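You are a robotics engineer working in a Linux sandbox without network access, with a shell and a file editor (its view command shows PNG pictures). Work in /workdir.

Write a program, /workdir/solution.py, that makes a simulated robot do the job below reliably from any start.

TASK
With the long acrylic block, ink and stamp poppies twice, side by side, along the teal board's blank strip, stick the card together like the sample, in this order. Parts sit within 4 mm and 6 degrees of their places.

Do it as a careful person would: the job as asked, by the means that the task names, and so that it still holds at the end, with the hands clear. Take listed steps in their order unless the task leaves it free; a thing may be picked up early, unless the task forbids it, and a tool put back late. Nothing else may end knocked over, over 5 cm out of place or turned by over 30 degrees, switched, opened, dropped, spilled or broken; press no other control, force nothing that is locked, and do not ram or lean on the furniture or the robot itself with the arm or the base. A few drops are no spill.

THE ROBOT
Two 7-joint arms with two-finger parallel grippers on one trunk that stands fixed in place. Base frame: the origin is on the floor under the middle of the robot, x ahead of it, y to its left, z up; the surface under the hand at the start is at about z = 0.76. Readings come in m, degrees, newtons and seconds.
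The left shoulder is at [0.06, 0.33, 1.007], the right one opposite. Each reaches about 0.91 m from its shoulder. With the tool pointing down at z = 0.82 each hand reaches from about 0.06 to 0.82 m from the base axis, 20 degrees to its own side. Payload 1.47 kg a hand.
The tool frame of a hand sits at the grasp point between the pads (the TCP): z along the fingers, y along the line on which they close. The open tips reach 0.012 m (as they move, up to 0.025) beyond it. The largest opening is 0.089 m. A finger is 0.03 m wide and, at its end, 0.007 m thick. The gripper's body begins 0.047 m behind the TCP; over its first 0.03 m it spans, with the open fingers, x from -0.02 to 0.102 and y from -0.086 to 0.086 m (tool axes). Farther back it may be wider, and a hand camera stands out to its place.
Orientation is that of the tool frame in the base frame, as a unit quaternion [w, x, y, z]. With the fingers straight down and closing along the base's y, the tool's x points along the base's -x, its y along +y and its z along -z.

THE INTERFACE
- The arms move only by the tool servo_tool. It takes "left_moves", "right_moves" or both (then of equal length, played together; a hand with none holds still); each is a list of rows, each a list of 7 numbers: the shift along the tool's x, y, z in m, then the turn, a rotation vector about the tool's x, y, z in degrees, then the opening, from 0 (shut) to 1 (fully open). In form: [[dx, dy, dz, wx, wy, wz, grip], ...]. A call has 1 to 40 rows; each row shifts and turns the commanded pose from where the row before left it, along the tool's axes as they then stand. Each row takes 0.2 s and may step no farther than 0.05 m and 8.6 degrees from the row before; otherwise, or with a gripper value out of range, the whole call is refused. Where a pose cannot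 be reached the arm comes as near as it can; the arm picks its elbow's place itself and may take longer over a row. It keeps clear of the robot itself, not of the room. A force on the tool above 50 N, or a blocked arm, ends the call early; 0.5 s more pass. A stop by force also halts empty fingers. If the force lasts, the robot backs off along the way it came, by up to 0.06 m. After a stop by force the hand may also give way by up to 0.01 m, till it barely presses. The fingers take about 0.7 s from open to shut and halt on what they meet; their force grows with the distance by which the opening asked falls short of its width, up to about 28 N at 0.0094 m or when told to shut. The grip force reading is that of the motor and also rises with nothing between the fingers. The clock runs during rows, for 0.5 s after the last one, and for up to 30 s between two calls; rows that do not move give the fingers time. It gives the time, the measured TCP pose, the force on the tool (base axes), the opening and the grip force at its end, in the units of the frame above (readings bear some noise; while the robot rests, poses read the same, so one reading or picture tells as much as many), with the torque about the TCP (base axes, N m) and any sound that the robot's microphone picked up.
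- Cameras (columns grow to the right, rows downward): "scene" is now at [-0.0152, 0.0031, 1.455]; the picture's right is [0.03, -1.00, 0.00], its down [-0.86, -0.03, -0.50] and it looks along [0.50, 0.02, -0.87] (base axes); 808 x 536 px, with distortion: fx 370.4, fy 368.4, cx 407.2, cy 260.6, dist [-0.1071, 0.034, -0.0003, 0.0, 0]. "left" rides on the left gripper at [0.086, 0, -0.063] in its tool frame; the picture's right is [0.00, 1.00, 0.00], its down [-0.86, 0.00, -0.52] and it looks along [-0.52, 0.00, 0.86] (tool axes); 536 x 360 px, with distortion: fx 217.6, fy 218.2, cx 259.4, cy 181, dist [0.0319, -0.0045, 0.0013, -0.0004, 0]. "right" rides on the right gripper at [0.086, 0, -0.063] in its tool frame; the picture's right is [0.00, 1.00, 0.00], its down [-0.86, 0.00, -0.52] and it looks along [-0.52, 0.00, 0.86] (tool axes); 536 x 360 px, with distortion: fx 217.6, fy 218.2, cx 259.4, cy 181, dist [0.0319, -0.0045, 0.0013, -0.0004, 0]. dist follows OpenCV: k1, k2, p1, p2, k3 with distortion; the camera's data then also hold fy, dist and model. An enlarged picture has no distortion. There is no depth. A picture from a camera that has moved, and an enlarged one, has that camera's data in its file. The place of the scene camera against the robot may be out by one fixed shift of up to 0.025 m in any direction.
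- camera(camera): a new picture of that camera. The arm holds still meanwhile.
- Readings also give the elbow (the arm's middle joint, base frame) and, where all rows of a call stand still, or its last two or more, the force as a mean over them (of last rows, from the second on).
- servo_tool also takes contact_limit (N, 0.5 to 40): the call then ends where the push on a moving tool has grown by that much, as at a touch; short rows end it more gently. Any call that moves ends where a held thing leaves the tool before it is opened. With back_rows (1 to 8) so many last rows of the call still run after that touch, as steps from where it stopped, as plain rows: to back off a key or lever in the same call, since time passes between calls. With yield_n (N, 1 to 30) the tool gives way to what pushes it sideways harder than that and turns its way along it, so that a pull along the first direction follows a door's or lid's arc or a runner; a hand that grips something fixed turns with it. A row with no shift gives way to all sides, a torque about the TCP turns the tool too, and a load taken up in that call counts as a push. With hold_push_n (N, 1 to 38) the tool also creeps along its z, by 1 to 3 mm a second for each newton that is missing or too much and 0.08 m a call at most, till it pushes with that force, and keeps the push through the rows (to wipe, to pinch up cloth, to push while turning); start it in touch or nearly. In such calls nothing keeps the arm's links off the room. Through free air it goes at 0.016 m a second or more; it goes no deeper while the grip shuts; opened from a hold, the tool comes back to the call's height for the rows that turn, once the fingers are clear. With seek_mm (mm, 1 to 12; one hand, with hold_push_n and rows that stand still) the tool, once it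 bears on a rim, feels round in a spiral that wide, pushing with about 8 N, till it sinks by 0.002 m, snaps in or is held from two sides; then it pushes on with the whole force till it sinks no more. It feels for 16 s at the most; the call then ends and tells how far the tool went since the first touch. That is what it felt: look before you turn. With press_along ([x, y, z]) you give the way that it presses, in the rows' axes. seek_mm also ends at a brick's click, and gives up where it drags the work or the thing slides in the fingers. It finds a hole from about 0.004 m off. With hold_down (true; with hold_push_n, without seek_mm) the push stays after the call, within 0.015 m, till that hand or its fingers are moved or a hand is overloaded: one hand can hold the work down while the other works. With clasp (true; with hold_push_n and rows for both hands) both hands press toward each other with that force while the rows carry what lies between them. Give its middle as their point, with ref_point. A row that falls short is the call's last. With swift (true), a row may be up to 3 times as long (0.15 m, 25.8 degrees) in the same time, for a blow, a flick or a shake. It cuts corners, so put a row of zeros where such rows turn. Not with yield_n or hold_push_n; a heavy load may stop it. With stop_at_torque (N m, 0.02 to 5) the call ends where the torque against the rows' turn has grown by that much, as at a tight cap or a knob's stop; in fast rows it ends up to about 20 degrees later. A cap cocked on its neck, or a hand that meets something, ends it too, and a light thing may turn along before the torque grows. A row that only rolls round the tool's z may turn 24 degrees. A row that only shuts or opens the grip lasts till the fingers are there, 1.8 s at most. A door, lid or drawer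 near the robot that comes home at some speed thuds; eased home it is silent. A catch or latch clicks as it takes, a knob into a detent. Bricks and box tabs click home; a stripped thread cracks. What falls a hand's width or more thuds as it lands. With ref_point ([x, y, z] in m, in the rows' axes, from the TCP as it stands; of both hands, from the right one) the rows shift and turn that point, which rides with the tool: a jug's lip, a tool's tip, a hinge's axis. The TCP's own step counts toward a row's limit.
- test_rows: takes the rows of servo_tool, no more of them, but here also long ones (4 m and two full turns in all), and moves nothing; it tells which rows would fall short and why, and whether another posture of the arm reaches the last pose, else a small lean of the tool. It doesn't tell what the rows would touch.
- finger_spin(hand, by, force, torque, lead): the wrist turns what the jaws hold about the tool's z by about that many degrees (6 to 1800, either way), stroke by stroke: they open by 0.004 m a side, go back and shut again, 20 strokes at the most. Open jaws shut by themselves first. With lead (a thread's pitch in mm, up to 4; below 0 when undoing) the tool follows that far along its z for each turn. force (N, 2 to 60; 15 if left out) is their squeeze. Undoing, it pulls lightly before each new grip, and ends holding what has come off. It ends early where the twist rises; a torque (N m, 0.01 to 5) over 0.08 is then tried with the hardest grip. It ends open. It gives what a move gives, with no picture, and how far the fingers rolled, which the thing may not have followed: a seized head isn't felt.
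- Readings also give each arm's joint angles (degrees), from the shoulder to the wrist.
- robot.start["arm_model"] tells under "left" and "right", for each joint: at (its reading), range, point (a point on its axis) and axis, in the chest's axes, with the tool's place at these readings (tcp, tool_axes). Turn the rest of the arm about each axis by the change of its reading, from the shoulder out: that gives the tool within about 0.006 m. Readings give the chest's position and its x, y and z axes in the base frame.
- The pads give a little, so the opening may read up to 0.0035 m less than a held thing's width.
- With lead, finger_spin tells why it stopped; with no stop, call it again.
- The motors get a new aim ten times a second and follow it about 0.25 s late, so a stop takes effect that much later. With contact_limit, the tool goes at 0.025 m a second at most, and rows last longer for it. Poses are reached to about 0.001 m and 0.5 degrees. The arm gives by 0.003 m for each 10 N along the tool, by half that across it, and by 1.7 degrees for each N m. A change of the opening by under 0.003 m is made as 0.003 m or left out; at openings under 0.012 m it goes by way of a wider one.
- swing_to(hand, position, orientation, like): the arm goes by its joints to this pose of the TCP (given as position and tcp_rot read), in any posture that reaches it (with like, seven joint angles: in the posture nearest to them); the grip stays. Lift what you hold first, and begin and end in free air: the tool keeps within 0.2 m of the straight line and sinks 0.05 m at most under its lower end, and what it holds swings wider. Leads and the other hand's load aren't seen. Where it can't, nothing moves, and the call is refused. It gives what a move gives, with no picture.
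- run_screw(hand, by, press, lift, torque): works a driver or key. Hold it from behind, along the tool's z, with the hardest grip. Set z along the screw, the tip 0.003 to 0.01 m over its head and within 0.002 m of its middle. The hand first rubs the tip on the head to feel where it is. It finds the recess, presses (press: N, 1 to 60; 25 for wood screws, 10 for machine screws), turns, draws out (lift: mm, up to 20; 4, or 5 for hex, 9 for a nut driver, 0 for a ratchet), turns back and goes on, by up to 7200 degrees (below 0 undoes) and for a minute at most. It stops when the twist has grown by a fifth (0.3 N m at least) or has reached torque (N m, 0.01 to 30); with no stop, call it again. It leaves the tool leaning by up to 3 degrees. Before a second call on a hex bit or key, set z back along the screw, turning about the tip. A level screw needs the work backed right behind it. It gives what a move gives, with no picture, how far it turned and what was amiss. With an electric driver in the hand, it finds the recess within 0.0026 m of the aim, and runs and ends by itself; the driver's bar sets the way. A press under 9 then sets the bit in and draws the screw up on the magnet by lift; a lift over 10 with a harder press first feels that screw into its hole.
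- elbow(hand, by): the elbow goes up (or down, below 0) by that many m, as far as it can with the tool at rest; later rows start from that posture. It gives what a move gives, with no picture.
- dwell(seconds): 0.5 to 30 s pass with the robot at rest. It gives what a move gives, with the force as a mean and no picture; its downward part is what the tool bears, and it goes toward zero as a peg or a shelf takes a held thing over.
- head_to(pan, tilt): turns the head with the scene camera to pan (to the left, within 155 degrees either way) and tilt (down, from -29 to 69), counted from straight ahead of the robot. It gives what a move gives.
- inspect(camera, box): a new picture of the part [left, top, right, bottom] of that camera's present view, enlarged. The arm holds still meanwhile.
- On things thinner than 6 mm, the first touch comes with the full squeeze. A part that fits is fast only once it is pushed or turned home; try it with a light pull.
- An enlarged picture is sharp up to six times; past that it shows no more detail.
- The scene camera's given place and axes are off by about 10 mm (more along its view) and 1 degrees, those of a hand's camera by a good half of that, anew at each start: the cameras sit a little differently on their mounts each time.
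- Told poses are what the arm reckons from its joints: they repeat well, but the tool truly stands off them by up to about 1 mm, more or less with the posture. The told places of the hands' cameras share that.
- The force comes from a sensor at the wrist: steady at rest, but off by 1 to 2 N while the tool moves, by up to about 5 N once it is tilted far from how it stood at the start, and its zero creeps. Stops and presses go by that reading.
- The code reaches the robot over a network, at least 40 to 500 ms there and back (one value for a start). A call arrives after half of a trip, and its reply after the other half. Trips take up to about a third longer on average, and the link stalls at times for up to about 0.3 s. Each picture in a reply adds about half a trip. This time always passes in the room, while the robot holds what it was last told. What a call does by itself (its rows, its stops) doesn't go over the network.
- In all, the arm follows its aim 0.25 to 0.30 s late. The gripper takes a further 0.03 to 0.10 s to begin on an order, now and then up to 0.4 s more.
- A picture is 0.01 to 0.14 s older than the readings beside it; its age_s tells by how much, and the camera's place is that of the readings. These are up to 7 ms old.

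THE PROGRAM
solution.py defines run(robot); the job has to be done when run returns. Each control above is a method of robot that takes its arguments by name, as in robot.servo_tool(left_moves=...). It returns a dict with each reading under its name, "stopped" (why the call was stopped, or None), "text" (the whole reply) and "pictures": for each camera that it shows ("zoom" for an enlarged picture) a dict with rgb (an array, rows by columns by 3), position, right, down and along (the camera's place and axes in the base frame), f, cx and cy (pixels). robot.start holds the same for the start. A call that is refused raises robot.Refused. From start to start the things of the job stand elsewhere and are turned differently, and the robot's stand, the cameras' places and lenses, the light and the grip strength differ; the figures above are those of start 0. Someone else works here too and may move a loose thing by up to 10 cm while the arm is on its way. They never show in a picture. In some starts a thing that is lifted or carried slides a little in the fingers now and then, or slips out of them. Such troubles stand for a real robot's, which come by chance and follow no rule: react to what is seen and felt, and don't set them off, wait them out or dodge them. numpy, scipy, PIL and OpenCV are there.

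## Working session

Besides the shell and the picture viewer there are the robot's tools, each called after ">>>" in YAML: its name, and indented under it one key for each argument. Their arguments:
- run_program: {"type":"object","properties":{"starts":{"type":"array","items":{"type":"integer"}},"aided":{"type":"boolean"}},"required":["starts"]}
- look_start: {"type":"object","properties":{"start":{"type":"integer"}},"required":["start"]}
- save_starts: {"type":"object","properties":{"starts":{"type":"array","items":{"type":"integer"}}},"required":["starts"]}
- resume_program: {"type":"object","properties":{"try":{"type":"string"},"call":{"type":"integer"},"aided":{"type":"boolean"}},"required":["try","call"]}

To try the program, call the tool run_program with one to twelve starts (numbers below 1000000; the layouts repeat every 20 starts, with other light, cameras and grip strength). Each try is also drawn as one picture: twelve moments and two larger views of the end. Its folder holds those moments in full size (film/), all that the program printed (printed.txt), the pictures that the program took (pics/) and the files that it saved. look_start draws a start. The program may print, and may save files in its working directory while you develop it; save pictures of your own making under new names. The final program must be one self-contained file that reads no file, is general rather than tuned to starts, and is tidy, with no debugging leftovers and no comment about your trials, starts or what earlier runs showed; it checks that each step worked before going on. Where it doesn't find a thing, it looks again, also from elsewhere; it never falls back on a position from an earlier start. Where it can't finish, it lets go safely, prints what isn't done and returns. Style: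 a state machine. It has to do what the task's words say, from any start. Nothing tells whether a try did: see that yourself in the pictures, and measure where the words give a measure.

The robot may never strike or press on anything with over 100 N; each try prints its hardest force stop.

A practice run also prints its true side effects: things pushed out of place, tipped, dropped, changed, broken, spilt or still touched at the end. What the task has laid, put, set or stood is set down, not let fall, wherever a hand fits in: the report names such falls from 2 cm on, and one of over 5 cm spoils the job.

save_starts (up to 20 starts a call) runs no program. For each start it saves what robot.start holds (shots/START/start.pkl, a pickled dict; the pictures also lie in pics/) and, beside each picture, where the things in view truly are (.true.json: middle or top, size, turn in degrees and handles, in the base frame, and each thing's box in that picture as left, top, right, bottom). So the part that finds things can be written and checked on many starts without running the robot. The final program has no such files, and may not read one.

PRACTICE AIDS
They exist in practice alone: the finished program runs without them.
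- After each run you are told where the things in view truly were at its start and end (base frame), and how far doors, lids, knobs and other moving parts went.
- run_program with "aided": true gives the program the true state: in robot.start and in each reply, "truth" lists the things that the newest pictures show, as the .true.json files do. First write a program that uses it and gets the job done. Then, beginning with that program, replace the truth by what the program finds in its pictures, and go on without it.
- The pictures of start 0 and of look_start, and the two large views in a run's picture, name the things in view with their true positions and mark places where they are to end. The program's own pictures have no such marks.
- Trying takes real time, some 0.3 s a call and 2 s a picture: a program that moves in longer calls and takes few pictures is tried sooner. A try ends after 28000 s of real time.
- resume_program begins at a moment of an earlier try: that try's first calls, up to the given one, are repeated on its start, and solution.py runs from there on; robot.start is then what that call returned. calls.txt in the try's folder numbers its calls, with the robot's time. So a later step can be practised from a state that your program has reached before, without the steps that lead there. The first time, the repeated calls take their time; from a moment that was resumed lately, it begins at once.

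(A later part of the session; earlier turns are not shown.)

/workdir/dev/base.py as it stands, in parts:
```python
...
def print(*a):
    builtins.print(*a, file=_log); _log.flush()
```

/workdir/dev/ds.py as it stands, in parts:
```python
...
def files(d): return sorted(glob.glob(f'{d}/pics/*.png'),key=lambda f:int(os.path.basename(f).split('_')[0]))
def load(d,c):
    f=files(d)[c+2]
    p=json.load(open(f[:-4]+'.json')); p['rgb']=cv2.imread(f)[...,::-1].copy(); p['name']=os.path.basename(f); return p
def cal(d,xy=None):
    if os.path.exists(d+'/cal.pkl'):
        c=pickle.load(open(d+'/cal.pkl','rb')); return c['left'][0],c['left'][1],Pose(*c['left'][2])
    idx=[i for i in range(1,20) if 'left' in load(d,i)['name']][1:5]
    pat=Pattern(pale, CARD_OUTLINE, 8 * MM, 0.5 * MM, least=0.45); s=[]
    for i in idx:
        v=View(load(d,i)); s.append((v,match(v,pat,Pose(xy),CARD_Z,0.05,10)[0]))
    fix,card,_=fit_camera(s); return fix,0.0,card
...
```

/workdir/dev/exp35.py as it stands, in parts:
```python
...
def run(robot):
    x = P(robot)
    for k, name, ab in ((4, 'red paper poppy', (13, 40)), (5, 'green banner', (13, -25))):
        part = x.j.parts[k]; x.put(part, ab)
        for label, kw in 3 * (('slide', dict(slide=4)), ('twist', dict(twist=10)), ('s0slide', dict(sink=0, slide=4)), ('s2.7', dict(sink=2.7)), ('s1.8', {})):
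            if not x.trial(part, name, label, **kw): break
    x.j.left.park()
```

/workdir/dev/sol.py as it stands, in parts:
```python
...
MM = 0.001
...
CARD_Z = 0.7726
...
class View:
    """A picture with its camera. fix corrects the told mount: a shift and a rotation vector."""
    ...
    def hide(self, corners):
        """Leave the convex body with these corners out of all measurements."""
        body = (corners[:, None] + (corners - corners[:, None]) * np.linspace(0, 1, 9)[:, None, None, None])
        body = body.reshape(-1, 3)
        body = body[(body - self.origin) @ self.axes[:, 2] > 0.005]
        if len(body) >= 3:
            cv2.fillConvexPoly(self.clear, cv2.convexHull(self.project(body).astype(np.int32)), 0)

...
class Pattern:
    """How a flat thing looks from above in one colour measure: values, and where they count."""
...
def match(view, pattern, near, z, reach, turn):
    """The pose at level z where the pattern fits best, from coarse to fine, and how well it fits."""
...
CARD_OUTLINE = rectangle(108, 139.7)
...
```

```bash
cd /workdir; for f in runs/080_start*/exp.txt; do echo $f; cat $f | sed 's/-0\.\([] ]\)/0\1/g; s/\.\([] ]\)/\1/g; s/  */ /g; s/F0 [-0-9.]* //; s/gap [0-9.]* //; s/\[ /[/g; s/ \[0 0 0\]//g; s/red pape/P/; s/green ba/B/' | cut -c1-120; done
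```

```text
runs/080_start13/exp.txt
P slide OK F1 4.5 Fs 0.5 gf 17.7 up 6 t0 strip [-3 -1 0] -> [-3 -1 0]
P twist OK F1 5.0 gf 16.3 up 6 t1 strip [-2 1 0] -> [-2 1 0]
P s0slide OK F1 0.0 Fs 0.3 gf 18.6 up 6 t0 strip [0 -1 0] -> [0 -1 0]
P s2.7 OK F1 5.8 gf 17.7 up 6 t0 strip [0 1 0] -> [1 1 0]
P s1.8 LOST free F1 4.9 gf 17.7 up 6 t0 strip [-1 0 5] CLING ->
P slide OK F1 4.3 Fs 0.4 gf 17.2 up 5 t0 strip ->
P twist OK F1 5.3 gf 17.3 up 6 t1 strip -> [0 -1 0]
P s0slide OK F1 -0.1 Fs 0.4 gf 17.8 up 6 t0 strip [-1 2 0] -> [-1 2 0]
P s2.7 OK F1 5.8 gf 15.8 up 5 t0 strip ->
P s1.8 OK F1 5.1 gf 17.8 up 6 t0 strip ->
P slide OK F1 4.0 Fs 0.4 gf 17.8 up 6 t0 strip ->
P twist OK F1 4.5 gf 17.4 up 6 t1 strip ->
P s0slide OK F1 -0.1 Fs 0.3 gf 18.4 up 5 t0 strip [0 1 0] -> [0 1 0]
P s2.7 OK F1 5.9 gf 17.4 up 6 t0 strip ->
P s1.8 OK F1 6.1 gf 17.2 up 5 t0 strip ->
B slide LOST free F1 5.0 Fs 0.4 gf 17.1 up 6 t0 strip [-1 5 5] CLING -> [-1 4 0]
runs/080_start18/exp.txt
P slide OK F1 3.8 Fs 0.2 gf 16.2 up 5 t0 strip ->
P twist OK F1 4.0 gf 17.9 up 6 t1 strip ->
P s0slide OK F1 -0.5 Fs 0.3 gf 18.5 up 6 t0 strip [0 1 0] -> [0 1 0]
P s2.7 OK F1 5.7 gf 18.0 up 6 t0 strip ->
P s1.8 OK F1 4.8 gf 16.7 up 5 t0 strip ->
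P slide OK F1 3.9 Fs 0.3 gf 18.6 up 5 t0 strip [-1 1 0] -> [-1 1 0]
P twist OK F1 4.6 gf 17.0 up 6 t0 strip [1 -1 0] -> [1 -1 0]
P s0slide OK F1 0.2 Fs 0.6 gf 17.8 up 6 t0 strip [-1 3 0] -> [-1 3 0]
P s2.7 OK F1 6.3 gf 18.4 up 6 t0 strip ->
P s1.8 OK F1 5.7 gf 16.1 up 6 t0 strip ->
P slide OK F1 4.3 Fs 0.3 gf 16.7 up 6 t0 strip ->
P twist OK F1 4.7 gf 16.3 up 5 t1 strip [0 -1 0] -> [0 -1 0]
P s0slide OK F1 -0.2 Fs 0.6 gf 18.2 up 6 t0 strip [-1 3 0] -> [-1 3 0]
P s2.7 OK F1 4.9 gf 16.8 up 6 t0 strip ->
P s1.8 OK F1 4.0 gf 16.9 up 6 t0 strip ->
B slide OK F1 4.8 Fs 0.5 gf 17.5 up 6 t0 strip [0 -1 0] -> [0 -1 0]
B twist OK F1 5.1 gf 17.1 up 5 t0 strip [0 1 0] ->
B s0slide LOST free F1 0.6 Fs 4.2 gf 16.4 up 5 t1 strip [0 4 4] CLING -> [1 4 0]
runs/080_start6/exp.txt
P slide LOST free F1 4.4 Fs 0.1 gf 16.5 up 6 t0 strip [-3 3 6] CLING -> [-3 3 0]
P twist OK F1 5.0 gf 16.6 up 5 t0 strip [-3 1 0] -> [-3 1 0]
P s0slide OK F1 -0.3 Fs 0.4 gf 18.8 up 6 t0 strip ->
P s2.7 OK F1 7.8 gf 18.0 up 6 t0 strip ->
P s1.8 LOST free F1 5.5 gf 17.9 up 5 t0 strip [1 0 5] CLING -> [1 0 0]
P slide OK F1 4.5 Fs 0.1 gf 16.6 up 5 t0 strip ->
P twist OK F1 5.7 gf 17.0 up 6 t0 strip ->
P s0slide OK F1 0.0 Fs 0.4 gf 18.1 up 5 t0 strip [0 3 0] -> [0 3 0]
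P s2.7 OK F1 5.9 gf 18.5 up 6 t0 strip [-1 0 0] -> [-1 0 0]
P s1.8 OK F1 5.4 gf 17.5 up 6 t0 strip ->
P slide LOST free F1 4.7 Fs 0.0 gf 17.6 up 5 t0 strip [0 0 5] CLING -> [0 -1 0]
P twist OK F1 5.0 gf 18.3 up 5 t1 strip [0 1 0] -> [1 1 0]
P s0slide OK F1 -0.5 Fs 0.1 gf 18.0 up 6 t0 strip ->
P s2.7 OK F1 6.4 gf 17.5 up 6 t0 strip [-1 0 0] -> [-1 0 0]
P s1.8 OK F1 5.6 gf 17.1 up 5 t0 strip ->
B slide OK F1 5.1 Fs 0.0 gf 18.1 up 6 t0 strip [0 1 0] -> [0 1 0]
B twist OK F1 6.7 gf 17.8 up 6 t0 strip ->
B s0slide OK F1 -0.1 Fs 0.1 gf 17.2 up 5 t0 strip ->
B s2.7 OK F1 9.0 gf 18.7 up 6 t0 strip ->
B s1.8 LOST go F1 5.9 gf 17.9 up 6 t0 strip [1 0 0] -> [1 0 0]
tumbled [0.312, 0.011, 0.778]
```

```bash
cd /workdir; cat > /tmp/cl.py <<'EOF'
import sys; sys.path.insert(0,'/workdir/dev')
from ds import *
pat=Pattern(pale, CARD_OUTLINE, 8 * MM, 0.5 * MM, least=0.45)
for run,step in (('079',1),('080',2)):
  for s,xy in ((6,(.295,.01)),(13,(.345,-.04)),(18,(.445,.01))):
    d=f'/workdir/runs/{run}_start{s}'; fix,_,card=cal(d,xy)
    lines=[l for l in open(d+'/exp.txt') if ' up ' in l]
    pics=[]
    for i in range(20,len(files(d))-2):
        f=files(d)[i+2]; j=json.load(open(f[:-4]+'.json'))
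        if 'left' in f and j['along'][2]<-0.92 and j['position'][2]<0.90 and j['along'][2]>-0.965: pics.append(i)
        elif 'left' in f and -0.80<j['along'][2]<-0.68 and j['position'][2]<0.90: pics.append(i)
    # keep those taken at the lifted height
    z=[json.load(open(files(d)[i+2][:-4]+'.json'))['position'][2] for i in pics]
    up=[i for i,h in zip(pics,z) if (step==1 and h<min(z)+0.004) or (step==2 and min(z)+0.0035<h<min(z)+0.009)]
    print(d[-11:],len(lines),len(pics),len(up))
    if len(up)!=len(lines): continue
    out=[]
    for i,l in zip(up,lines):
        v=View(load(d,i),fix)
        ax=v.picture; T=np.array([ax['right'],ax['down'],ax['along']]).T@np.array([[0,1,0],[-0.857,0,-0.515],[-0.515,0,0.857]])
        tcp=np.array(ax['position'])-T@(0.086,0,-0.063); gap=0.022
        fing=np.array([(x,y,zz) for half,th,zz in ((0.014,0.009,.026),(0.018,0.016,-0.004),(0.02,0.03,-0.06)) for x in (-half,half) for y in (gap/2,gap/2+th)])
        for side in (1,-1): v.hide(tcp+(fing*(1,side,1))@T.T)
        q=[match(v,pat,card,CARD_Z+r*MM,1.5*MM,0)[1] for r in (0,5)]
        out.append(f"{'C' if 'CLING' in l else ''}{q[0]:.2f}/{q[1]:.2f}")
    print('  ',' '.join(out))
EOF
python3 /tmp/cl.py
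```

```text
/079_start6 20 78 20
   0.93/0.76 0.94/0.77 0.94/0.75 0.94/0.75 0.94/0.75 0.89/0.77 C0.68/0.75 C0.62/0.70 0.89/0.79 0.89/0.77 C0.70/0.78 C0.69/0.75 0.88/0.77 C0.82/0.71 0.88/0.79 C0.69/0.75 0.89/0.76 0.89/0.79 0.88/0.82 0.89/0.76
079_start13 14 66 14
   0.95/0.78 0.96/0.76 C0.68/0.70 C0.65/0.67 C0.66/0.68 C0.67/0.69 0.88/0.67 C0.65/0.68 C0.65/0.68 C0.68/0.69 0.90/0.72 0.91/0.71 C0.67/0.71 C0.66/0.74
079_start18 9 39 9
   0.95/0.70 0.97/0.72 0.96/0.71 0.96/0.70 0.97/0.69 0.96/0.71 0.96/0.70 0.97/0.69 C0.70/0.82
/080_start6 20 79 20
   C0.87/0.65 0.88/0.70 0.89/0.70 0.89/0.72 C0.88/0.68 0.88/0.70 0.88/0.72 0.88/0.68 0.88/0.68 0.88/0.67 C0.69/0.71 0.88/0.69 0.88/0.70 0.87/0.69 0.88/0.70 0.83/0.72 0.82/0.72 0.82/0.71 0.82/0.71 0.82/0.74
080_start13 16 62 16
   0.94/0.71 0.94/0.73 0.94/0.72 0.94/0.73 C0.87/0.70 0.93/0.72 0.94/0.73 0.93/0.71 0.92/0.73 0.92/0.73 0.92/0.72 0.92/0.74 0.91/0.72 0.91/0.75 0.92/0.74 C0.82/0.70
080_start18 18 70 18
   0.94/0.66 0.93/0.70 0.94/0.64 0.94/0.68 0.95/0.66 0.92/0.67 0.94/0.69 0.91/0.67 0.90/0.71 0.91/0.69 0.90/0.67 0.91/0.69 0.88/0.66 0.88/0.67 0.88/0.72 0.83/0.81 0.83/0.82 C0.83/0.70
```

```bash
cd /workdir; ls; ls dev | head -80; cp dev/final_v74.py solution.py; wc -l solution.py; diff -rq dev/parts dev/parts_v74
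```

```text
__pycache__
dev
pics
runs
shots
solution.py
start0
base.py
brief.sh
build.sh
cal10.py
cal_test.py
cam.py
cds.py
collect.py
core0.py
devopts.py
drops.sh
droptest.py
droptest2.py
ds.py
ed.py
exp1.py
exp10.py
exp11.py
exp12.py
exp13.py
exp14.py
exp15.py
exp2.py
exp20.py
exp21.py
exp22.py
exp23.py
exp24.py
exp25.py
exp26.py
exp3.py
exp30.py
exp31.py
exp32.py
exp33.py
exp34.py
exp35.py
exp4.py
exp5.py
exp6.py
exp7.py
exp8.py
exp9.py
explib.py
final_v74.py
geo1.py
geo2.py
judge.py
keep_dev.py
laid.sh
lib2.py
log.txt
mkexp.sh
mkres.sh
mont.py
ortho.py
parts
parts_v29
parts_v44
parts_v56
parts_v68
parts_v74
pics.py
resume_parts.py
resume_probe.py
sol.py
stats.py
sum.sh
t2.py
t3.py
t4.py
t5.py
t6.py
t_vis.py
vis.py
wrap.py
1369 solution.py
Files dev/parts/p1_geometry.py and dev/parts_v74/p1_geometry.py differ
Files dev/parts/p3_things.py and dev/parts_v74/p3_things.py differ
Files dev/parts/p4_hand.py and dev/parts_v74/p4_hand.py differ
Files dev/parts/p5_job.py and dev/parts_v74/p5_job.py differ
```

```bash
cd /workdir; sed -n 1,520p dev/final_v74.py
```

```text
"""Stamp two poppy prints on the blank strip, then stick the card together like the sample.

Flat things are described in their own frame: axis a points to the top of the finished
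card, axis b to its left. Sizes in the drawings are in mm, everything else is in m,
degrees and N. The job itself is the state machine `Job` at the end of the file.
"""
from contextlib import suppress
from dataclasses import dataclass, field
from enum import Enum, auto

import cv2
import numpy as np
from scipy.optimize import least_squares
from scipy.spatial.transform import Rotation

MM = 0.001

# Heights in the base frame. Each hand ties its own readings to them by touching the card.
TABLE_Z = 0.760
LABEL_Z = 0.764          # back of the stamp, seen through the block
BOARD_Z = 0.771
CARD_Z = 0.7726
FELT_Z = 0.778
STAND_Z = 0.7788         # top of the little stands that hold the parts ready
EASEL_Z = 0.892
TRAVEL_Z = 0.94          # an empty hand clears the easel here
PAPER = 0.0024           # thickness of a part with its sticky foam


# ---------------------------------------------------------------- plane geometry

def rot2(degrees):
    c, s = np.cos(np.radians(degrees)), np.sin(np.radians(degrees))
    return np.array([[c, -s], [s, c]])


def wrap(degrees, period=360.0):
    return (degrees + period / 2) % period - period / 2


def lift(xy, z):
    xy = np.asarray(xy, float)
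    return np.concatenate([xy, np.broadcast_to(z, xy.shape[:-1])[..., None]], axis=-1)


def prism(outline, low, high):
    return np.vstack([lift(outline, low), lift(outline, high)])


def rectangle(a, b, centre=(0, 0)):
    return (np.array([[-a, -b], [a, -b], [a, b], [-a, b]]) / 2 + centre) * MM


def circle(radius, centre=(0, 0), degrees=np.arange(0, 360, 10)):
    turn = np.radians(degrees)
    return (radius * np.stack([np.cos(turn), np.sin(turn)], axis=1) + centre) * MM


def depth_in(outline, xy):
    """How far a point lies inside an outline; negative outside."""
    return cv2.pointPolygonTest(np.float32(outline / MM), tuple(float(v) for v in xy / MM), True) * MM


def edge_points(outline, spacing):
    """Points along an anticlockwise outline, with their outward normals."""
    points, normals = [], []
    for p, q in zip(outline, np.roll(outline, -1, axis=0)):
        length = np.linalg.norm(q - p)
        if length > 0:
            count = max(1, int(length / spacing))
            points += [p + (q - p) * (i + 0.5) / count for i in range(count)]
            normals += [np.array([q[1] - p[1], p[0] - q[0]]) / length] * count
    return np.array(points), np.array(normals)


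def clearance(outline, others):
    """The least gap between an outline and others; negative where they overlap."""
    points = np.vstack([outline, edge_points(outline, 2 * MM)[0]])
    return min((-depth_in(other, point) for other in others for point in points), default=1.0)


class Pose:
    """Place and turn of a flat thing. p * q is q, given in p's frame, seen from outside."""

    def __init__(self, xy=(0, 0), yaw=0.0):
        self.xy, self.yaw = np.array(xy, float), float(yaw)

    def at(self, local):
        return self.xy + np.asarray(local, float) @ rot2(self.yaw).T

    def local(self, xy):
        return (np.asarray(xy, float) - self.xy) @ rot2(self.yaw)

    def inverse(self):
        return Pose(self.local((0, 0)), -self.yaw)

    def __mul__(self, other):
        return Pose(self.at(other.xy), self.yaw + other.yaw)

    def distance(self, other):
        return float(np.linalg.norm(self.xy - other.xy))

    def close_to(self, other, distance, degrees, period=360.0):
        return self.distance(other) <= distance and abs(wrap(self.yaw - other.yaw, period)) <= degrees

    def turned_towards(self, yaw, period):
        """The same pose of a symmetric thing, named by the turn that is nearest to yaw."""
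        return Pose(self.xy, yaw + wrap(self.yaw - yaw, period))


def spot(a, b, yaw=0.0):
    return Pose((a * MM, b * MM), yaw)


# ---------------------------------------------------------------- colours

def ramp(value, low, high):
    return np.clip((value - low) / (high - low), 0, 1)


def warmth(rgb):
    return (rgb[..., 0] - rgb[..., 1]) / (rgb[..., 0] + rgb[..., 1] + 10)


def yellowness(rgb):
    return (rgb[..., 1] - rgb[..., 2]) / (rgb[..., 1] + rgb[..., 2] + 10)


def teal(rgb):
    return ramp(warmth(rgb), -0.05, -0.17) * ramp(rgb.max(axis=-1), 30, 60)


def pale(rgb):
    return ramp(warmth(rgb), -0.17, -0.04) * ramp(rgb.max(axis=-1), 30, 70)


def white(rgb):
    return pale(rgb) * ramp(yellowness(rgb), 0.12, 0.05)


def red(rgb):
    return ramp(warmth(rgb) - np.maximum(yellowness(rgb), 0), 0.08, 0.35)


def orange(rgb):
    return ramp(yellowness(rgb), 0.08, 0.33) * ramp(warmth(rgb), -0.1, 0.05)


def green(rgb):
    return ramp(yellowness(rgb), 0.04, 0.22) * ramp(warmth(rgb), -0.02, -0.14)


def black(rgb):
    """Graded, so that neither a highlight nor the blur of a bright neighbour eats much of it."""
    return ramp(rgb.max(axis=-1), 180, 0) * ramp(np.ptp(rgb, axis=-1), 85, 0) * ramp(warmth(rgb), -0.26, 0) / 2


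def navy(rgb):
    rgb = cv2.GaussianBlur(rgb, (0, 0), 0.8)
    return ramp(warmth(rgb) + yellowness(rgb), -0.08, -0.3) * ramp(rgb.max(axis=-1), 150, 100)


def brightness(rgb):
    return rgb[..., 2] / 128


def inked(rgb):
    """Thin dark marks, whatever the light on the paper around them."""
    grey = rgb.mean(axis=-1)
    return 2 * (1 - grey / (cv2.morphologyEx(grey, cv2.MORPH_CLOSE, np.ones((13, 13))) + 5))


# ---------------------------------------------------------------- pictures

class View:
    """A picture with its camera. fix corrects the told mount: a shift and a rotation vector."""

    def __init__(self, picture, fix=np.zeros(6)):
        self.picture = picture
        told = np.array([picture['right'], picture['down'], picture['along']], float).T
        self.origin = np.array(picture['position'], float) + told @ fix[:3]
        self.axes = told @ Rotation.from_rotvec(fix[3:]).as_matrix()
        self.focal = np.array([picture['f'], picture.get('fy', picture['f'])], float)
        self.centre = np.array([picture['cx'], picture['cy']], float)
        self.dist = np.array(picture.get('dist', np.zeros(5)), float)
        self.clear = np.ones(picture['rgb'].shape[:2], np.uint8)

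    def project(self, points):
        seen = (points - self.origin) @ self.axes
        flat = np.clip(seen[..., :2] / np.maximum(seen[..., 2:], 1e-3), -1.8, 1.8)
        x, y = flat[..., 0], flat[..., 1]
        k1, k2, p1, p2, k3 = self.dist
        r2 = x * x + y * y
        radial = 1 + r2 * (k1 + r2 * (k2 + r2 * k3))
        bent = np.stack([x * radial + 2 * p1 * x * y + p2 * (r2 + 2 * x * x),
                         y * radial + 2 * p2 * x * y + p1 * (r2 + 2 * y * y)], axis=-1)
        return bent * self.focal + self.centre

    def ground(self, pixels, z):
        """Where the rays through these pixels meet the level z."""
        flat = ((pixels - self.centre) / self.focal).reshape(-1, 1, 2)
        rays = lift(cv2.undistortPoints(flat, np.eye(3), self.dist).reshape(-1, 2), 1.0) @ self.axes.T
        return self.origin[:2] + rays[:, :2] * ((z - self.origin[2]) / rays[:, 2:])

    def hide(self, corners):
        """Leave the convex body with these corners out of all measurements."""
        body = (corners[:, None] + (corners - corners[:, None]) * np.linspace(0, 1, 9)[:, None, None, None])
        body = body.reshape(-1, 3)
        body = body[(body - self.origin) @ self.axes[:, 2] > 0.005]
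        if len(body) >= 3:
            cv2.fillConvexPoly(self.clear, cv2.convexHull(self.project(body).astype(np.int32)), 0)

    def sample(self, colour, points, blur=0.0):
        """A colour measure at a 2-D array of points, and which of them are in sight."""
        pixels = self.project(points).astype(np.float32)
        measure = colour(self.picture['rgb'].astype(np.float32)).astype(np.float32)
        if blur:
            distance = np.linalg.norm(points.mean(axis=(0, 1)) - self.origin)
            measure = cv2.GaussianBlur(measure, (0, 0), blur * self.focal[0] / distance)
        return (cv2.remap(measure, pixels, None, cv2.INTER_LINEAR),
                cv2.remap(self.clear, pixels, None, cv2.INTER_NEAREST).astype(np.float32))

    def plan(self, colour, pose, z, half, cell, blur=0.0):
        """The level z around a pose as seen from above; columns run along a, rows along b."""
        a, b = (np.arange(-n, n + 1) * cell for n in np.broadcast_to(half, 2))
        return self.sample(colour, lift(pose.at(np.stack(np.meshgrid(a, b), axis=-1)), z), blur)


class Pattern:
    """How a flat thing looks from above in one colour measure: values, and where they count."""

    def __init__(self, colour, outline, band, cell=0.25 * MM, blur=0.5 * MM, least=0.6):
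        """A filled outline, judged within band of its edge; a match must reach the quality least."""
        self.colour, self.band, self.cell, self.blur, self.least = colour, band, cell, blur, least
        self.extent = np.abs(outline).max(axis=0) + band
        self.half = np.ceil(self.extent / cell).astype(int)
        self.values = np.zeros(2 * self.half[::-1] + 1, np.float32)
        self.paint(outline, 1.0)
        inside = self.values.astype(np.uint8)
        from_edge = sum(cv2.distanceTransform(side, cv2.DIST_L2, 3) for side in (inside, 1 - inside))
        self.inside = self.values.copy()
        self.weights = np.float32(from_edge * cell <= band)

    def paint(self, outline, value):
        corners = np.round((outline / self.cell + self.half) * 16).astype(np.int32)
        cv2.fillPoly(self.values, [corners], value, shift=4)

    def resampled(self, cell, blur):
        half = np.ceil(self.extent / cell).astype(int)
        scale = self.cell / cell
        shrink = np.column_stack([np.eye(2) * scale, half - self.half * scale])
        soft = [cv2.GaussianBlur(self.values, (0, 0), blur / self.cell),
                cv2.GaussianBlur(self.weights, (0, 0), 0.4 / scale)]
        return half, [cv2.warpAffine(layer, shrink, tuple(int(n) for n in 2 * half + 1)) for layer in soft]


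def correlate(image, clear, values, weights):
    """Normalised correlation over the pixels in sight, for every shift of the pattern."""
    def total(layer, kernel):
        return cv2.matchTemplate(layer, kernel, cv2.TM_CCORR)

    values = values - np.float32(np.average(values, weights=weights))
    count = total(clear, weights) + 1e-3
    image_sum, pattern_sum = total(clear * image, weights), total(clear, weights * values)
    image_spread = total(clear * image ** 2, weights) - image_sum ** 2 / count
    pattern_spread = total(clear, weights * values ** 2) - pattern_sum ** 2 / count
    shared = total(clear * image, weights * values) - image_sum * pattern_sum / count
    spread = np.maximum(pattern_spread * (image_spread + 0.004 * count), 1e-6)
    in_sight = pattern_spread / np.sum(weights * values ** 2)
    return shared / np.sqrt(spread) * ramp(in_sight, 0.2, 0.4)


def best_pose(view, pattern, near, z, reach, turn, cell):
    """One pass over all shifts within reach and all turns within turn, on a grid of cell."""
    blur = max(0.6 * cell, pattern.blur)
    half, (values, weights) = pattern.resampled(cell, blur)
    shifts = int(np.ceil(reach / cell))
    radius = int(np.hypot(*half) + 1.42 * shifts) + 1
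    layers = view.plan(pattern.colour, near, z, radius, cell, 0.8 * blur)
    step = np.degrees(1.5 / np.hypot(*half))
    steps = int(np.ceil(turn / step))
    best = Pose(near.xy, near.yaw), -1.0
    for yaw in np.linspace(-turn, turn, 2 * steps + 1):
        turned = np.column_stack([rot2(yaw), radius - rot2(yaw) @ (half + shifts)])
        size = tuple(int(n) for n in 2 * (half + shifts) + 1)
        image, clear = (cv2.warpAffine(layer, turned, size, flags=cv2.INTER_LINEAR | cv2.WARP_INVERSE_MAP)
                        for layer in layers)
        _, quality, _, peak = cv2.minMaxLoc(correlate(image, clear, values, weights))
        if quality > best[1]:
            best = near * Pose(yaw=yaw) * Pose((np.array(peak) - shifts) * cell), quality
    return best, step


def match(view, pattern, near, z, reach, turn):
    """The pose at level z where the pattern fits best, from coarse to fine, and how well it fits."""
    cell = max(min(reach / 8, pattern.band / 2), pattern.cell)
    while True:
        (near, quality), step = best_pose(view, pattern, near, z, reach, turn, cell)
        if cell <= pattern.cell:
            return near, quality
        reach, turn, cell = 2 * cell, min(turn, 1.5 * step), max(cell / 2.5, pattern.cell)


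def find_edges(view, card, points, normals, reach):
    """Where the pale card gives way to teal near these points of its outline,
    which of them are in sight, and which of those show a sound edge."""
    points, normals = card.at(points), normals @ rot2(card.yaw).T
    steps = np.linspace(-reach, reach, 41)
    lines = lift(points[:, None] + steps[:, None] * normals[:, None], CARD_Z)
    profile, clear = view.sample(lambda rgb: rgb[..., 0], lines)
    fall = -np.gradient(cv2.GaussianBlur(profile, (9, 1), 1.5), axis=1)
    around_peak = np.abs(np.arange(len(steps)) - fall.argmax(axis=1)[:, None]) <= 8
    weight = np.maximum(fall - 0.5 * fall.max(axis=1)[:, None], 0) * around_peak + 1e-12
    offset = weight @ steps / weight.sum(axis=1)
    in_sight = clear.all(axis=1)
    sound = in_sight & (np.abs(offset) < 0.85 * reach) & (profile[:, 0] > 1.2 * profile[:, -1])
    return points + offset[:, None] * normals, in_sight, sound


def fit_card(view, near):
    """The card's exact pose from its edges; None unless both long and short ones bear it out."""
    points, normals = edge_points(CARD_OUTLINE, 1.5 * MM)
    change = np.zeros(3)

    def gaps(x):
        return np.sum(((near * spot(*x)).local(found) - points) * normals, axis=1) / MM

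    for reach in (3.5 * MM, 1.5 * MM):
        found, in_sight, sound = find_edges(view, near * spot(*change), points, normals, reach)
        change = least_squares(lambda x: np.r_[gaps(x)[sound], 0.3 * x], change, loss='cauchy', f_scale=0.4).x
    agree = sound & (np.abs(gaps(change)) < 0.7)
    if all(np.sum(agree & side) >= max(4, np.sum(in_sight & side) / 2) for side in np.abs(normals.T) > 0.5):
        return near * spot(*change)
    return None


def fit_camera(sightings):
    """From (view, rough pose) of the card seen several ways: the camera's fix, the card's
    pose, and the share of its edge that agrees with them."""
    points, normals = edge_points(CARD_OUTLINE, 3 * MM)
    views, poses = zip(*sightings)
    fix, card = np.zeros(6), poses[-1]
    for reach in (8 * MM, 4 * MM, 2.5 * MM):
        edges = []
        for view, pose in zip(views, poses):
            view = View(view.picture, fix)
            found, _, sound = find_edges(view, pose, points, normals, reach)
            if sound.sum() > 10:
                edges.append((view.picture, view.project(lift(found[sound], CARD_Z)), sound))

        def misfit(x):
            pose = Pose(x[6:8], x[8])
            gaps = [np.sum((pose.local(View(picture, x[:6]).ground(pixels, CARD_Z)) - points[sound])
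                           * normals[sound], axis=1) / MM for picture, pixels, sound in edges]
            return np.concatenate(gaps + [x[:3] / 0.01, x[3:6] / 0.02])

        fit = least_squares(misfit, np.r_[fix, card.xy, card.yaw], loss='cauchy', f_scale=0.4,
                            x_scale=[1e-3] * 8 + [0.1])
        fix, card = fit.x[:6], Pose(fit.x[6:8], fit.x[8])
        poses = [card] * len(views)
    return fix, card, np.sum(np.abs(fit.fun) < 0.6) / (len(points) * len(views))


# ---------------------------------------------------------------- the things of the job

CARD_OUTLINE = rectangle(108, 139.7)
BOARD_OUTLINE = rectangle(210, 510, (40, 0))         # in the card's frame, like the easel
EASEL_OUTLINE = rectangle(72, 152, (109, 0))
BLOCK_OUTLINE = rectangle(59, 148)
STRIP_OUTLINE = rectangle(57, 140)
BORDER_OUTLINE = rectangle(10, 140)
BANNER_OUTLINE = np.array([(-10, -32), (0, -27), (10, -32), (10, 32), (0, 27), (-10, 32)]) * MM
POPPY_OUTLINE = circle(12.6, degrees=np.arange(0, 360, 36))
PETALS_OUTLINE = np.vstack([circle(6.6, rot2(turn) @ (6.7, 0), turn + np.linspace(-72, 72, 9))
                            for turn in range(0, 360, 72)])
CENTRE_OUTLINE = circle(6)
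LABEL_OUTLINE = np.array([(-25, -35), (-16.5, -37.2), (1.5, -38), (17.7, -27.4), (24.7, -9.2),
                          (24.5, 11.3), (18, 26), (2.5, 38), (-25, 35.3)]) * MM
FELT_OUTLINE = rectangle(47, 75)

# The stamp's picture is a line of grass under flowers, given as (a, b, radius).
# The upper flowers are drawn differently on the stamp's label.
GRASS_OUTLINE = rectangle(2, 67, (-22.3, 0))
LOW_FLOWERS = [(-12.1, 24, 3.8), (-11.8, 7.5, 3.8), (-11.8, -6.7, 3.8), (-12, -23.5, 3.8), (-0.4, 30.3, 5.3),
               (-2.8, 15.1, 5), (1.9, 0.2, 6), (-2.7, -14.4, 5), (-0.2, -29.6, 5.3)]
PRINT_FLOWERS = LOW_FLOWERS + [(11, 21.3, 5.8), (16.6, 7.7, 6.2), (16.6, -6.7, 6.2), (11, -20.7, 6.2)]
LABEL_FLOWERS = LOW_FLOWERS + [(11.5, 14.3, 6.5), (16.5, -4, 5.5), (15.7, -17.7, 5), (10.8, -26.7, 4.5)]
PRINT_PLACES = [spot(0, 33.5), spot(0, -33.5)]       # in the strip's frame


def draw_poppies(pattern, flowers, paper, ink):
    for a, b, radius in flowers:
        for size, value in ((radius + 0.3, ink), (radius - 0.3, paper), (0.4 * radius, ink)):
            pattern.paint(circle(size, (a, b)), value)
    pattern.paint(GRASS_OUTLINE, (paper + ink) / 2)
    return pattern


def label_pattern():
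    pattern = Pattern(brightness, LABEL_OUTLINE, 3 * MM, 0.3 * MM, blur=1 * MM, least=0.45)
    pattern.weights, pattern.values = np.maximum(pattern.weights, pattern.inside), 0.3 + 0.7 * pattern.inside
    return draw_poppies(pattern, LABEL_FLOWERS, 1.0, -1.0)


def print_pattern():
    pattern = Pattern(inked, rectangle(48, 66), 3 * MM, 0.3 * MM, blur=0.8 * MM, least=0.4)
    pattern.weights, pattern.values = pattern.inside, np.zeros_like(pattern.values)
    return draw_poppies(pattern, PRINT_FLOWERS, 0.0, 1.0)


def photo_pattern(view, outline, pose, z):
    """The ink marks within an outline, just as they look in this view."""
    pattern = Pattern(inked, 0.95 * outline, 4 * MM, blur=0.7 * MM, least=0.7)
    pattern.values, clear = view.plan(inked, pose, z, pattern.half, pattern.cell)
    pattern.weights = pattern.inside * clear
    return pattern


@dataclass(eq=False)
class Thing:
    """Something flat that a hand has to find."""
    name: str
    hand: 'Hand'
    pattern: Pattern
    outline: np.ndarray
    symmetry: int                # it looks the same again after this turn; 0 if it is round
    pose: Pose                   # where it was last seen or is expected
    base: float                  # the height that it rests at
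    face: float = PAPER          # how far above its base the pattern lies
    thickness: float = PAPER
    bite: float = 8.4 * MM       # how far under its top the fingertips grip it, so that it may slide a little
    place: Pose = None           # where the sample has it, in the card's frame
    beneath: 'Thing' = None      # the part that it goes on, if not on the card itself
    press_spots: tuple = (0,)    # in mm along b
    slack: int = 0               # how far from its middle it may be gripped, in mm along b
    flats: tuple = (0,)          # the directions across which it can be gripped
    stand: Pose = None           # where it lay ready, in the card's frame
    held: Pose = None            # while in the fingers: its pose in the hand's frame ...
    hang: float = 0.0            # ... and how far its base hangs under the TCP
    stuck: bool = False
    brushed: bool = False
    picks: int = 0
    nudges: int = 0
    wipes: int = 0
    failed_grips: list = field(default_factory=list)

    @property
    def width(self):
        return np.ptp(self.outline, axis=0).min()

    @property
    def depth(self):
        """How far it or the fingertips that hold it reach under the TCP."""
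        return max(self.hang, tip_reach(self.width))

    @property
    def ends(self):
        """Where along b the fingertips can push its ends sideways."""
        b = max(self.outline[:, 1].max() - 22 * MM, 0)
        return {b, -b}

    @property
    def place_z(self):
        return CARD_Z + (PAPER if self.beneath else 0)

    def find_in(self, view, near, base, reach, turn):
        """Its pose in a view, if it lies within reach and turn of near, and the quality of the match."""
        pose, quality = match(view, self.pattern, near, base + self.face, reach, min(turn, self.symmetry / 2))
        expected = pose.distance(near) < 4 * MM          # there a weaker match will do
        if quality < self.pattern.least - 0.1 * expected:
            return None, quality
        return pose.turned_towards(near.yaw, self.symmetry or 360), quality

    def grips(self):
        """Poses of the hand, in this thing's frame, from which the fingers close across its width."""
        return [spot(0, b, flat + side) for b in range(-self.slack, self.slack + 1, 5)
                for flat in self.flats for side in (90, -90)]


def card_parts(card, left, right):
    """The parts in the order of assembly: where they lie ready, and where the sample has them."""
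    def part(name, hand, colour, outline, symmetry, stand, place, looks=None, band=3, **details):
        pattern = Pattern(colour, outline if looks is None else looks, band * MM, least=0.67)
        return Thing(name, hand, pattern, outline, symmetry, card * stand, STAND_Z, place=place, stand=stand, **details)

    border = dict(press_spots=(35, -35), slack=60)
    flower = dict(looks=PETALS_OUTLINE, flats=(18, 54, 90, 126, 162))
    dome = dict(looks=circle(5.3), band=4.5, thickness=5 * MM, bite=6 * MM, flats=range(0, 180, 15))
    poppies = [part('orange poppy', left, orange, POPPY_OUTLINE, 72, spot(48, 126), spot(-40, -52), **flower),
               part('red poppy', left, red, POPPY_OUTLINE, 72, spot(48, 198), spot(-40, -21), **flower)]
    return [
        part('strip', right, white, STRIP_OUTLINE, 180, spot(-8, -172), spot(13.5, 0),
             press_spots=(35, -35), slack=40),
        part('lower border', right, red, BORDER_OUTLINE, 180, spot(70, -172), spot(-20.5, 0), **border),
        part('upper border', right, red, BORDER_OUTLINE, 180, spot(112, -172), spot(47.5, 0), **border),
        *poppies,
        part('banner', left, green, BANNER_OUTLINE, 180, spot(108, 160), spot(-40, 32), slack=25),
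        *(part(f"{poppy.name}'s centre", left, black, CENTRE_OUTLINE, 0, spot(-64, 0) * poppy.stand, poppy.place,
               beneath=poppy, **dome) for poppy in poppies),
    ]


# ---------------------------------------------------------------- the hands

OPEN = 0.0888
GOOD_POSTURE = [25, -45, -50, 125, -35, 90, -110]
CAMERA_OUTLINE = rectangle(40, 50, (-82, 0))         # in the hand's frame
TIPS_OUTLINE = rectangle(12, 30)                     # the shut fingertips, closing along a
TIPS_EDGE = 4 * MM                                   # from their middle to the edge of their flat end


class Setback(Exception):
    """A step did not work out; the job recovers and tries it again."""


def tip_reach(opening):
    """How far the fingertips stand beyond the TCP: they swing on links 55 mm long."""
    return 0.055 * np.sqrt(1 - (0.6448 - (OPEN - opening) / 0.11) ** 2) - 0.029
```

```bash
cd /workdir; cat dev/parts/p4_hand.py
```

```text
# ---------------------------------------------------------------- the hands

OPEN = 0.0888
GOOD_POSTURE = [25, -45, -50, 125, -35, 90, -110]
CAMERA_OUTLINE = rectangle(40, 50, (-82, 0))         # in the hand's frame
TIPS_OUTLINE = rectangle(12, 30)                     # the shut fingertips, closing along a
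TIPS_EDGE = 4 * MM                                   # from their middle to the edge of their flat end ...
TIPS_CORNER = 13 * MM                                # ... and to its corners
UPRIGHT = (0, 0)


class Setback(Exception):
    """A step did not work out; the job recovers and tries it again."""


def tip_reach(opening):
    """How far the fingertips stand beyond the TCP: they swing on links 55 mm long."""
    return 0.055 * np.sqrt(1 - (0.6448 - (OPEN - opening) / 0.11) ** 2) - 0.029


def downward(yaw, lean=UPRIGHT):
    """The tool's axes at this turn, leaning by so much about the two axes of the hand's flat frame."""
    return Rotation.from_euler('yxz', (180 + lean[1], lean[0], yaw), degrees=True)


class Hand:
    """An arm with its fingers pointing down. In the hand's flat frame they close along
    the second axis, and the camera rides on the negative side of the first."""

    def __init__(self, robot, side):
        self.robot, self.side = robot, side
        self.sign = 1 if side == 'left' else -1
        self.reading = robot.start
        self.fix, self.level = np.zeros(6), 0.0      # corrections of its camera and its heights
        self.card = None                             # the card's pose as this hand sees it
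        self.tare, self.parked, self.leaning = np.zeros(3), False, UPRIGHT
        self.opening, self.yaw = float(self.read('finger_gap')), 0.0
        self.follow()

    def read(self, name):
        return np.array(self.reading[f'{self.side}_{name}'], float)

    @property
    def position(self):
        return self.read('position') - (0, 0, self.level)

    @property
    def rotation(self):
        return Rotation.from_quat(np.roll(self.read('tcp_rot'), -1))

    @property
    def pose(self):
        x, y, _ = self.rotation.apply((-1, 0, 0))
        return Pose(self.position[:2], np.degrees(np.arctan2(y, x))).turned_towards(self.yaw, 360)

    @property
    def holding(self):
        return self.read('grasp_force') > 3 and self.read('finger_gap') > max(self.opening, 4 * MM)

    @property
    def push(self):
        """The force on the tool, over what it read before the last touch."""
        return self.read('force') - self.tare

    def follow(self):
        """Take the measured pose as the commanded one, as the robot does after a stop."""
        self.aim, self.axes, self.yaw = self.position, self.rotation, self.pose.yaw

    def row_to(self, aim, axes):
        back = self.axes.inv()
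        row = [*back.apply(aim - self.aim), *(back * axes).as_rotvec(degrees=True), min(self.opening / OPEN, 1.0)]
        self.aim, self.axes = aim, axes
        return [float(value) for value in row]

    def send(self, rows, **options):
        """Play rows; True if they ended at a touch that was asked for."""
        self.reading = self.robot.servo_tool(**{f'{self.side}_moves': rows}, **options)
        self.parked = False
        stopped = self.reading['stopped']
        if not stopped and np.linalg.norm(self.position - self.aim) < 0.015:
            return False
        self.follow()
        if stopped and 'contact_limit' in options and 'left the tool' not in stopped:
            return True
        raise Setback(stopped or f'the {self.side} arm fell short')

    def move(self, *waypoints, step=0.03):
        """Go in straight lines through (pose, height) waypoints; upright, unless a load was gripped leaning."""
        if self.leaning != UPRIGHT and not self.holding:
            self.lean(UPRIGHT)
        path = [np.r_[self.aim, self.yaw]]
        for pose, z in waypoints:
            goal = np.r_[pose.xy, z, pose.yaw]
            change = goal - path[-1]
            count = np.ceil(max(np.linalg.norm(change[:3]) / step, abs(change[3]) / 7, 1))
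            path += list(np.linspace(path[-1], goal, int(count) + 1)[1:])
        for first in range(1, len(path), 24):
            stretch = path[first:first + 24]
            self.yaw = stretch[-1][3]
            self.send([self.row_to(point[:3], downward(point[3], self.leaning)) for point in stretch])

    def shift(self, by, **options):
        """Move without turning."""
        count = int(max(1, np.ceil(np.linalg.norm(by) / 0.03)))
        return self.send([self.row_to(self.aim + np.asarray(by) / count, self.axes) for _ in range(count)], **options)

    def lean(self, angles):
        """Tilt about the fingertips, to these angles from upright."""
        reach = (0, 0, tip_reach(self.opening))
        tips = self.aim + self.axes.apply(reach)
        goal = downward(self.yaw, angles)
        halfway = Rotation.concatenate([self.axes, goal]).mean()
        self.leaning = self.leaning if angles == UPRIGHT else angles
        self.send([self.row_to(tips - axes.apply(reach), axes) for axes in (halfway, goal)])
        self.leaning = angles

    def rise_to(self, z):
        if self.aim[2] < z - MM:
            self.shift((0, 0, z - self.aim[2]))

    def set_opening(self, opening):
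        self.opening = min(opening, OPEN)
        self.shift((0, 0, 0))

    def fly(self, pose, z, opening=None):
        """Go to a pose over the top of everything, unless it is close by."""
        cruise = max(z, self.aim[2], 0 if self.pose.close_to(pose, 0.02, 20) else TRAVEL_Z)
        self.rise_to(cruise)
        self.opening = self.opening if opening is None else min(opening, OPEN)
        self.move((pose, cruise), (pose, z), step=0.04)

    def settle(self, pose, z):
        """Go to a pose and make up for what the joints lag behind."""
        for _ in range(4):
            self.move((pose, z))
            lag, twist = self.position - self.aim, (self.rotation * self.axes.inv()).as_rotvec()
            if np.abs(lag).max() < 0.4 * MM and np.degrees(np.abs(twist).max()) < 0.3:
                return
            self.aim, self.axes = self.aim + 0.7 * lag, Rotation.from_rotvec(0.7 * twist) * self.axes

    def touch(self, lowest):
        """Sink gently to the height lowest; True if the hand met something on the way."""
        self.tare = self.read('force')
        for _ in range(3):
            if not self.shift((0, 0, lowest - self.aim[2]), contact_limit=2.0):
                return False
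            if self.push[2] > 0.25:
                break
        return True

    def press(self, force, seconds, rest=0.0):
        """From a touch, push down without dragging what lies beneath; then ease off to rest below the touch."""
        end = self.aim - (0, 0, rest)
        for _ in range(10):
            if self.push[2] > 0.92 * force:
                break
            self.shift(MM * np.r_[0.12 * self.push[:2], -0.3 * min(force - self.push[2], 5)])
        else:
            raise Setback('nothing bore the push')
        self.reading = self.robot.dwell(seconds=seconds)
        self.send([self.row_to(self.aim + (end - self.aim) / left, self.axes) for left in (3, 2, 1)])

    def dab(self, force):
        """From just above something, push it briefly with this force and rise again; True if it bore the push."""
        down, up = [-3] + [-0.4] * 22, [0, 3, 3]
        rows = [self.row_to(self.aim + (0, 0, step * MM), self.axes) for step in down + up]
        without_touch = self.aim[2]
        self.send(rows, contact_limit=force, back_rows=len(up))
        self.follow()
        return self.position[2] > without_touch + 2 * MM

    def park(self):
        """Lift the hand and swing it aside, into a posture that suits the whole job."""
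        if self.parked:
            return
        with suppress(Setback):
            self.rise_to(TRAVEL_Z)
        with suppress(Setback):
            self.move((Pose((0.35, 0.25 * self.sign), self.yaw), 1.08), step=0.04)
        position, yaw = [0.35, 0.5 * self.sign, 1.08], 90.0 * self.sign
        self.reading = self.robot.swing_to(hand=self.side, position=position, like=GOOD_POSTURE,
                                           orientation=np.roll(downward(yaw).as_quat(), 1).tolist())
        self.yaw, self.parked, self.leaning = yaw, True, UPRIGHT
        self.follow()

    def look(self):
        """A view from this hand's camera, without its fingers."""
        picture = self.robot.camera(camera=self.side)['pictures'][self.side]
        view = View({**picture, 'position': np.subtract(picture['position'], (0, 0, self.level))}, self.fix)
        gap = self.read('finger_gap')
        tip = tip_reach(gap)
        finger = np.array([(x, y, z) for half, thick, z in ((0.014, 0.009, tip), (0.018, 0.016, tip - 0.03),
                                                            (0.02, 0.03, -0.06))
                           for x in (-half, half) for y in (gap / 2, gap / 2 + thick)])
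        for side in (1, -1):
            view.hide(self.position + self.rotation.apply(finger * (1, side, 1)))
        return view
```

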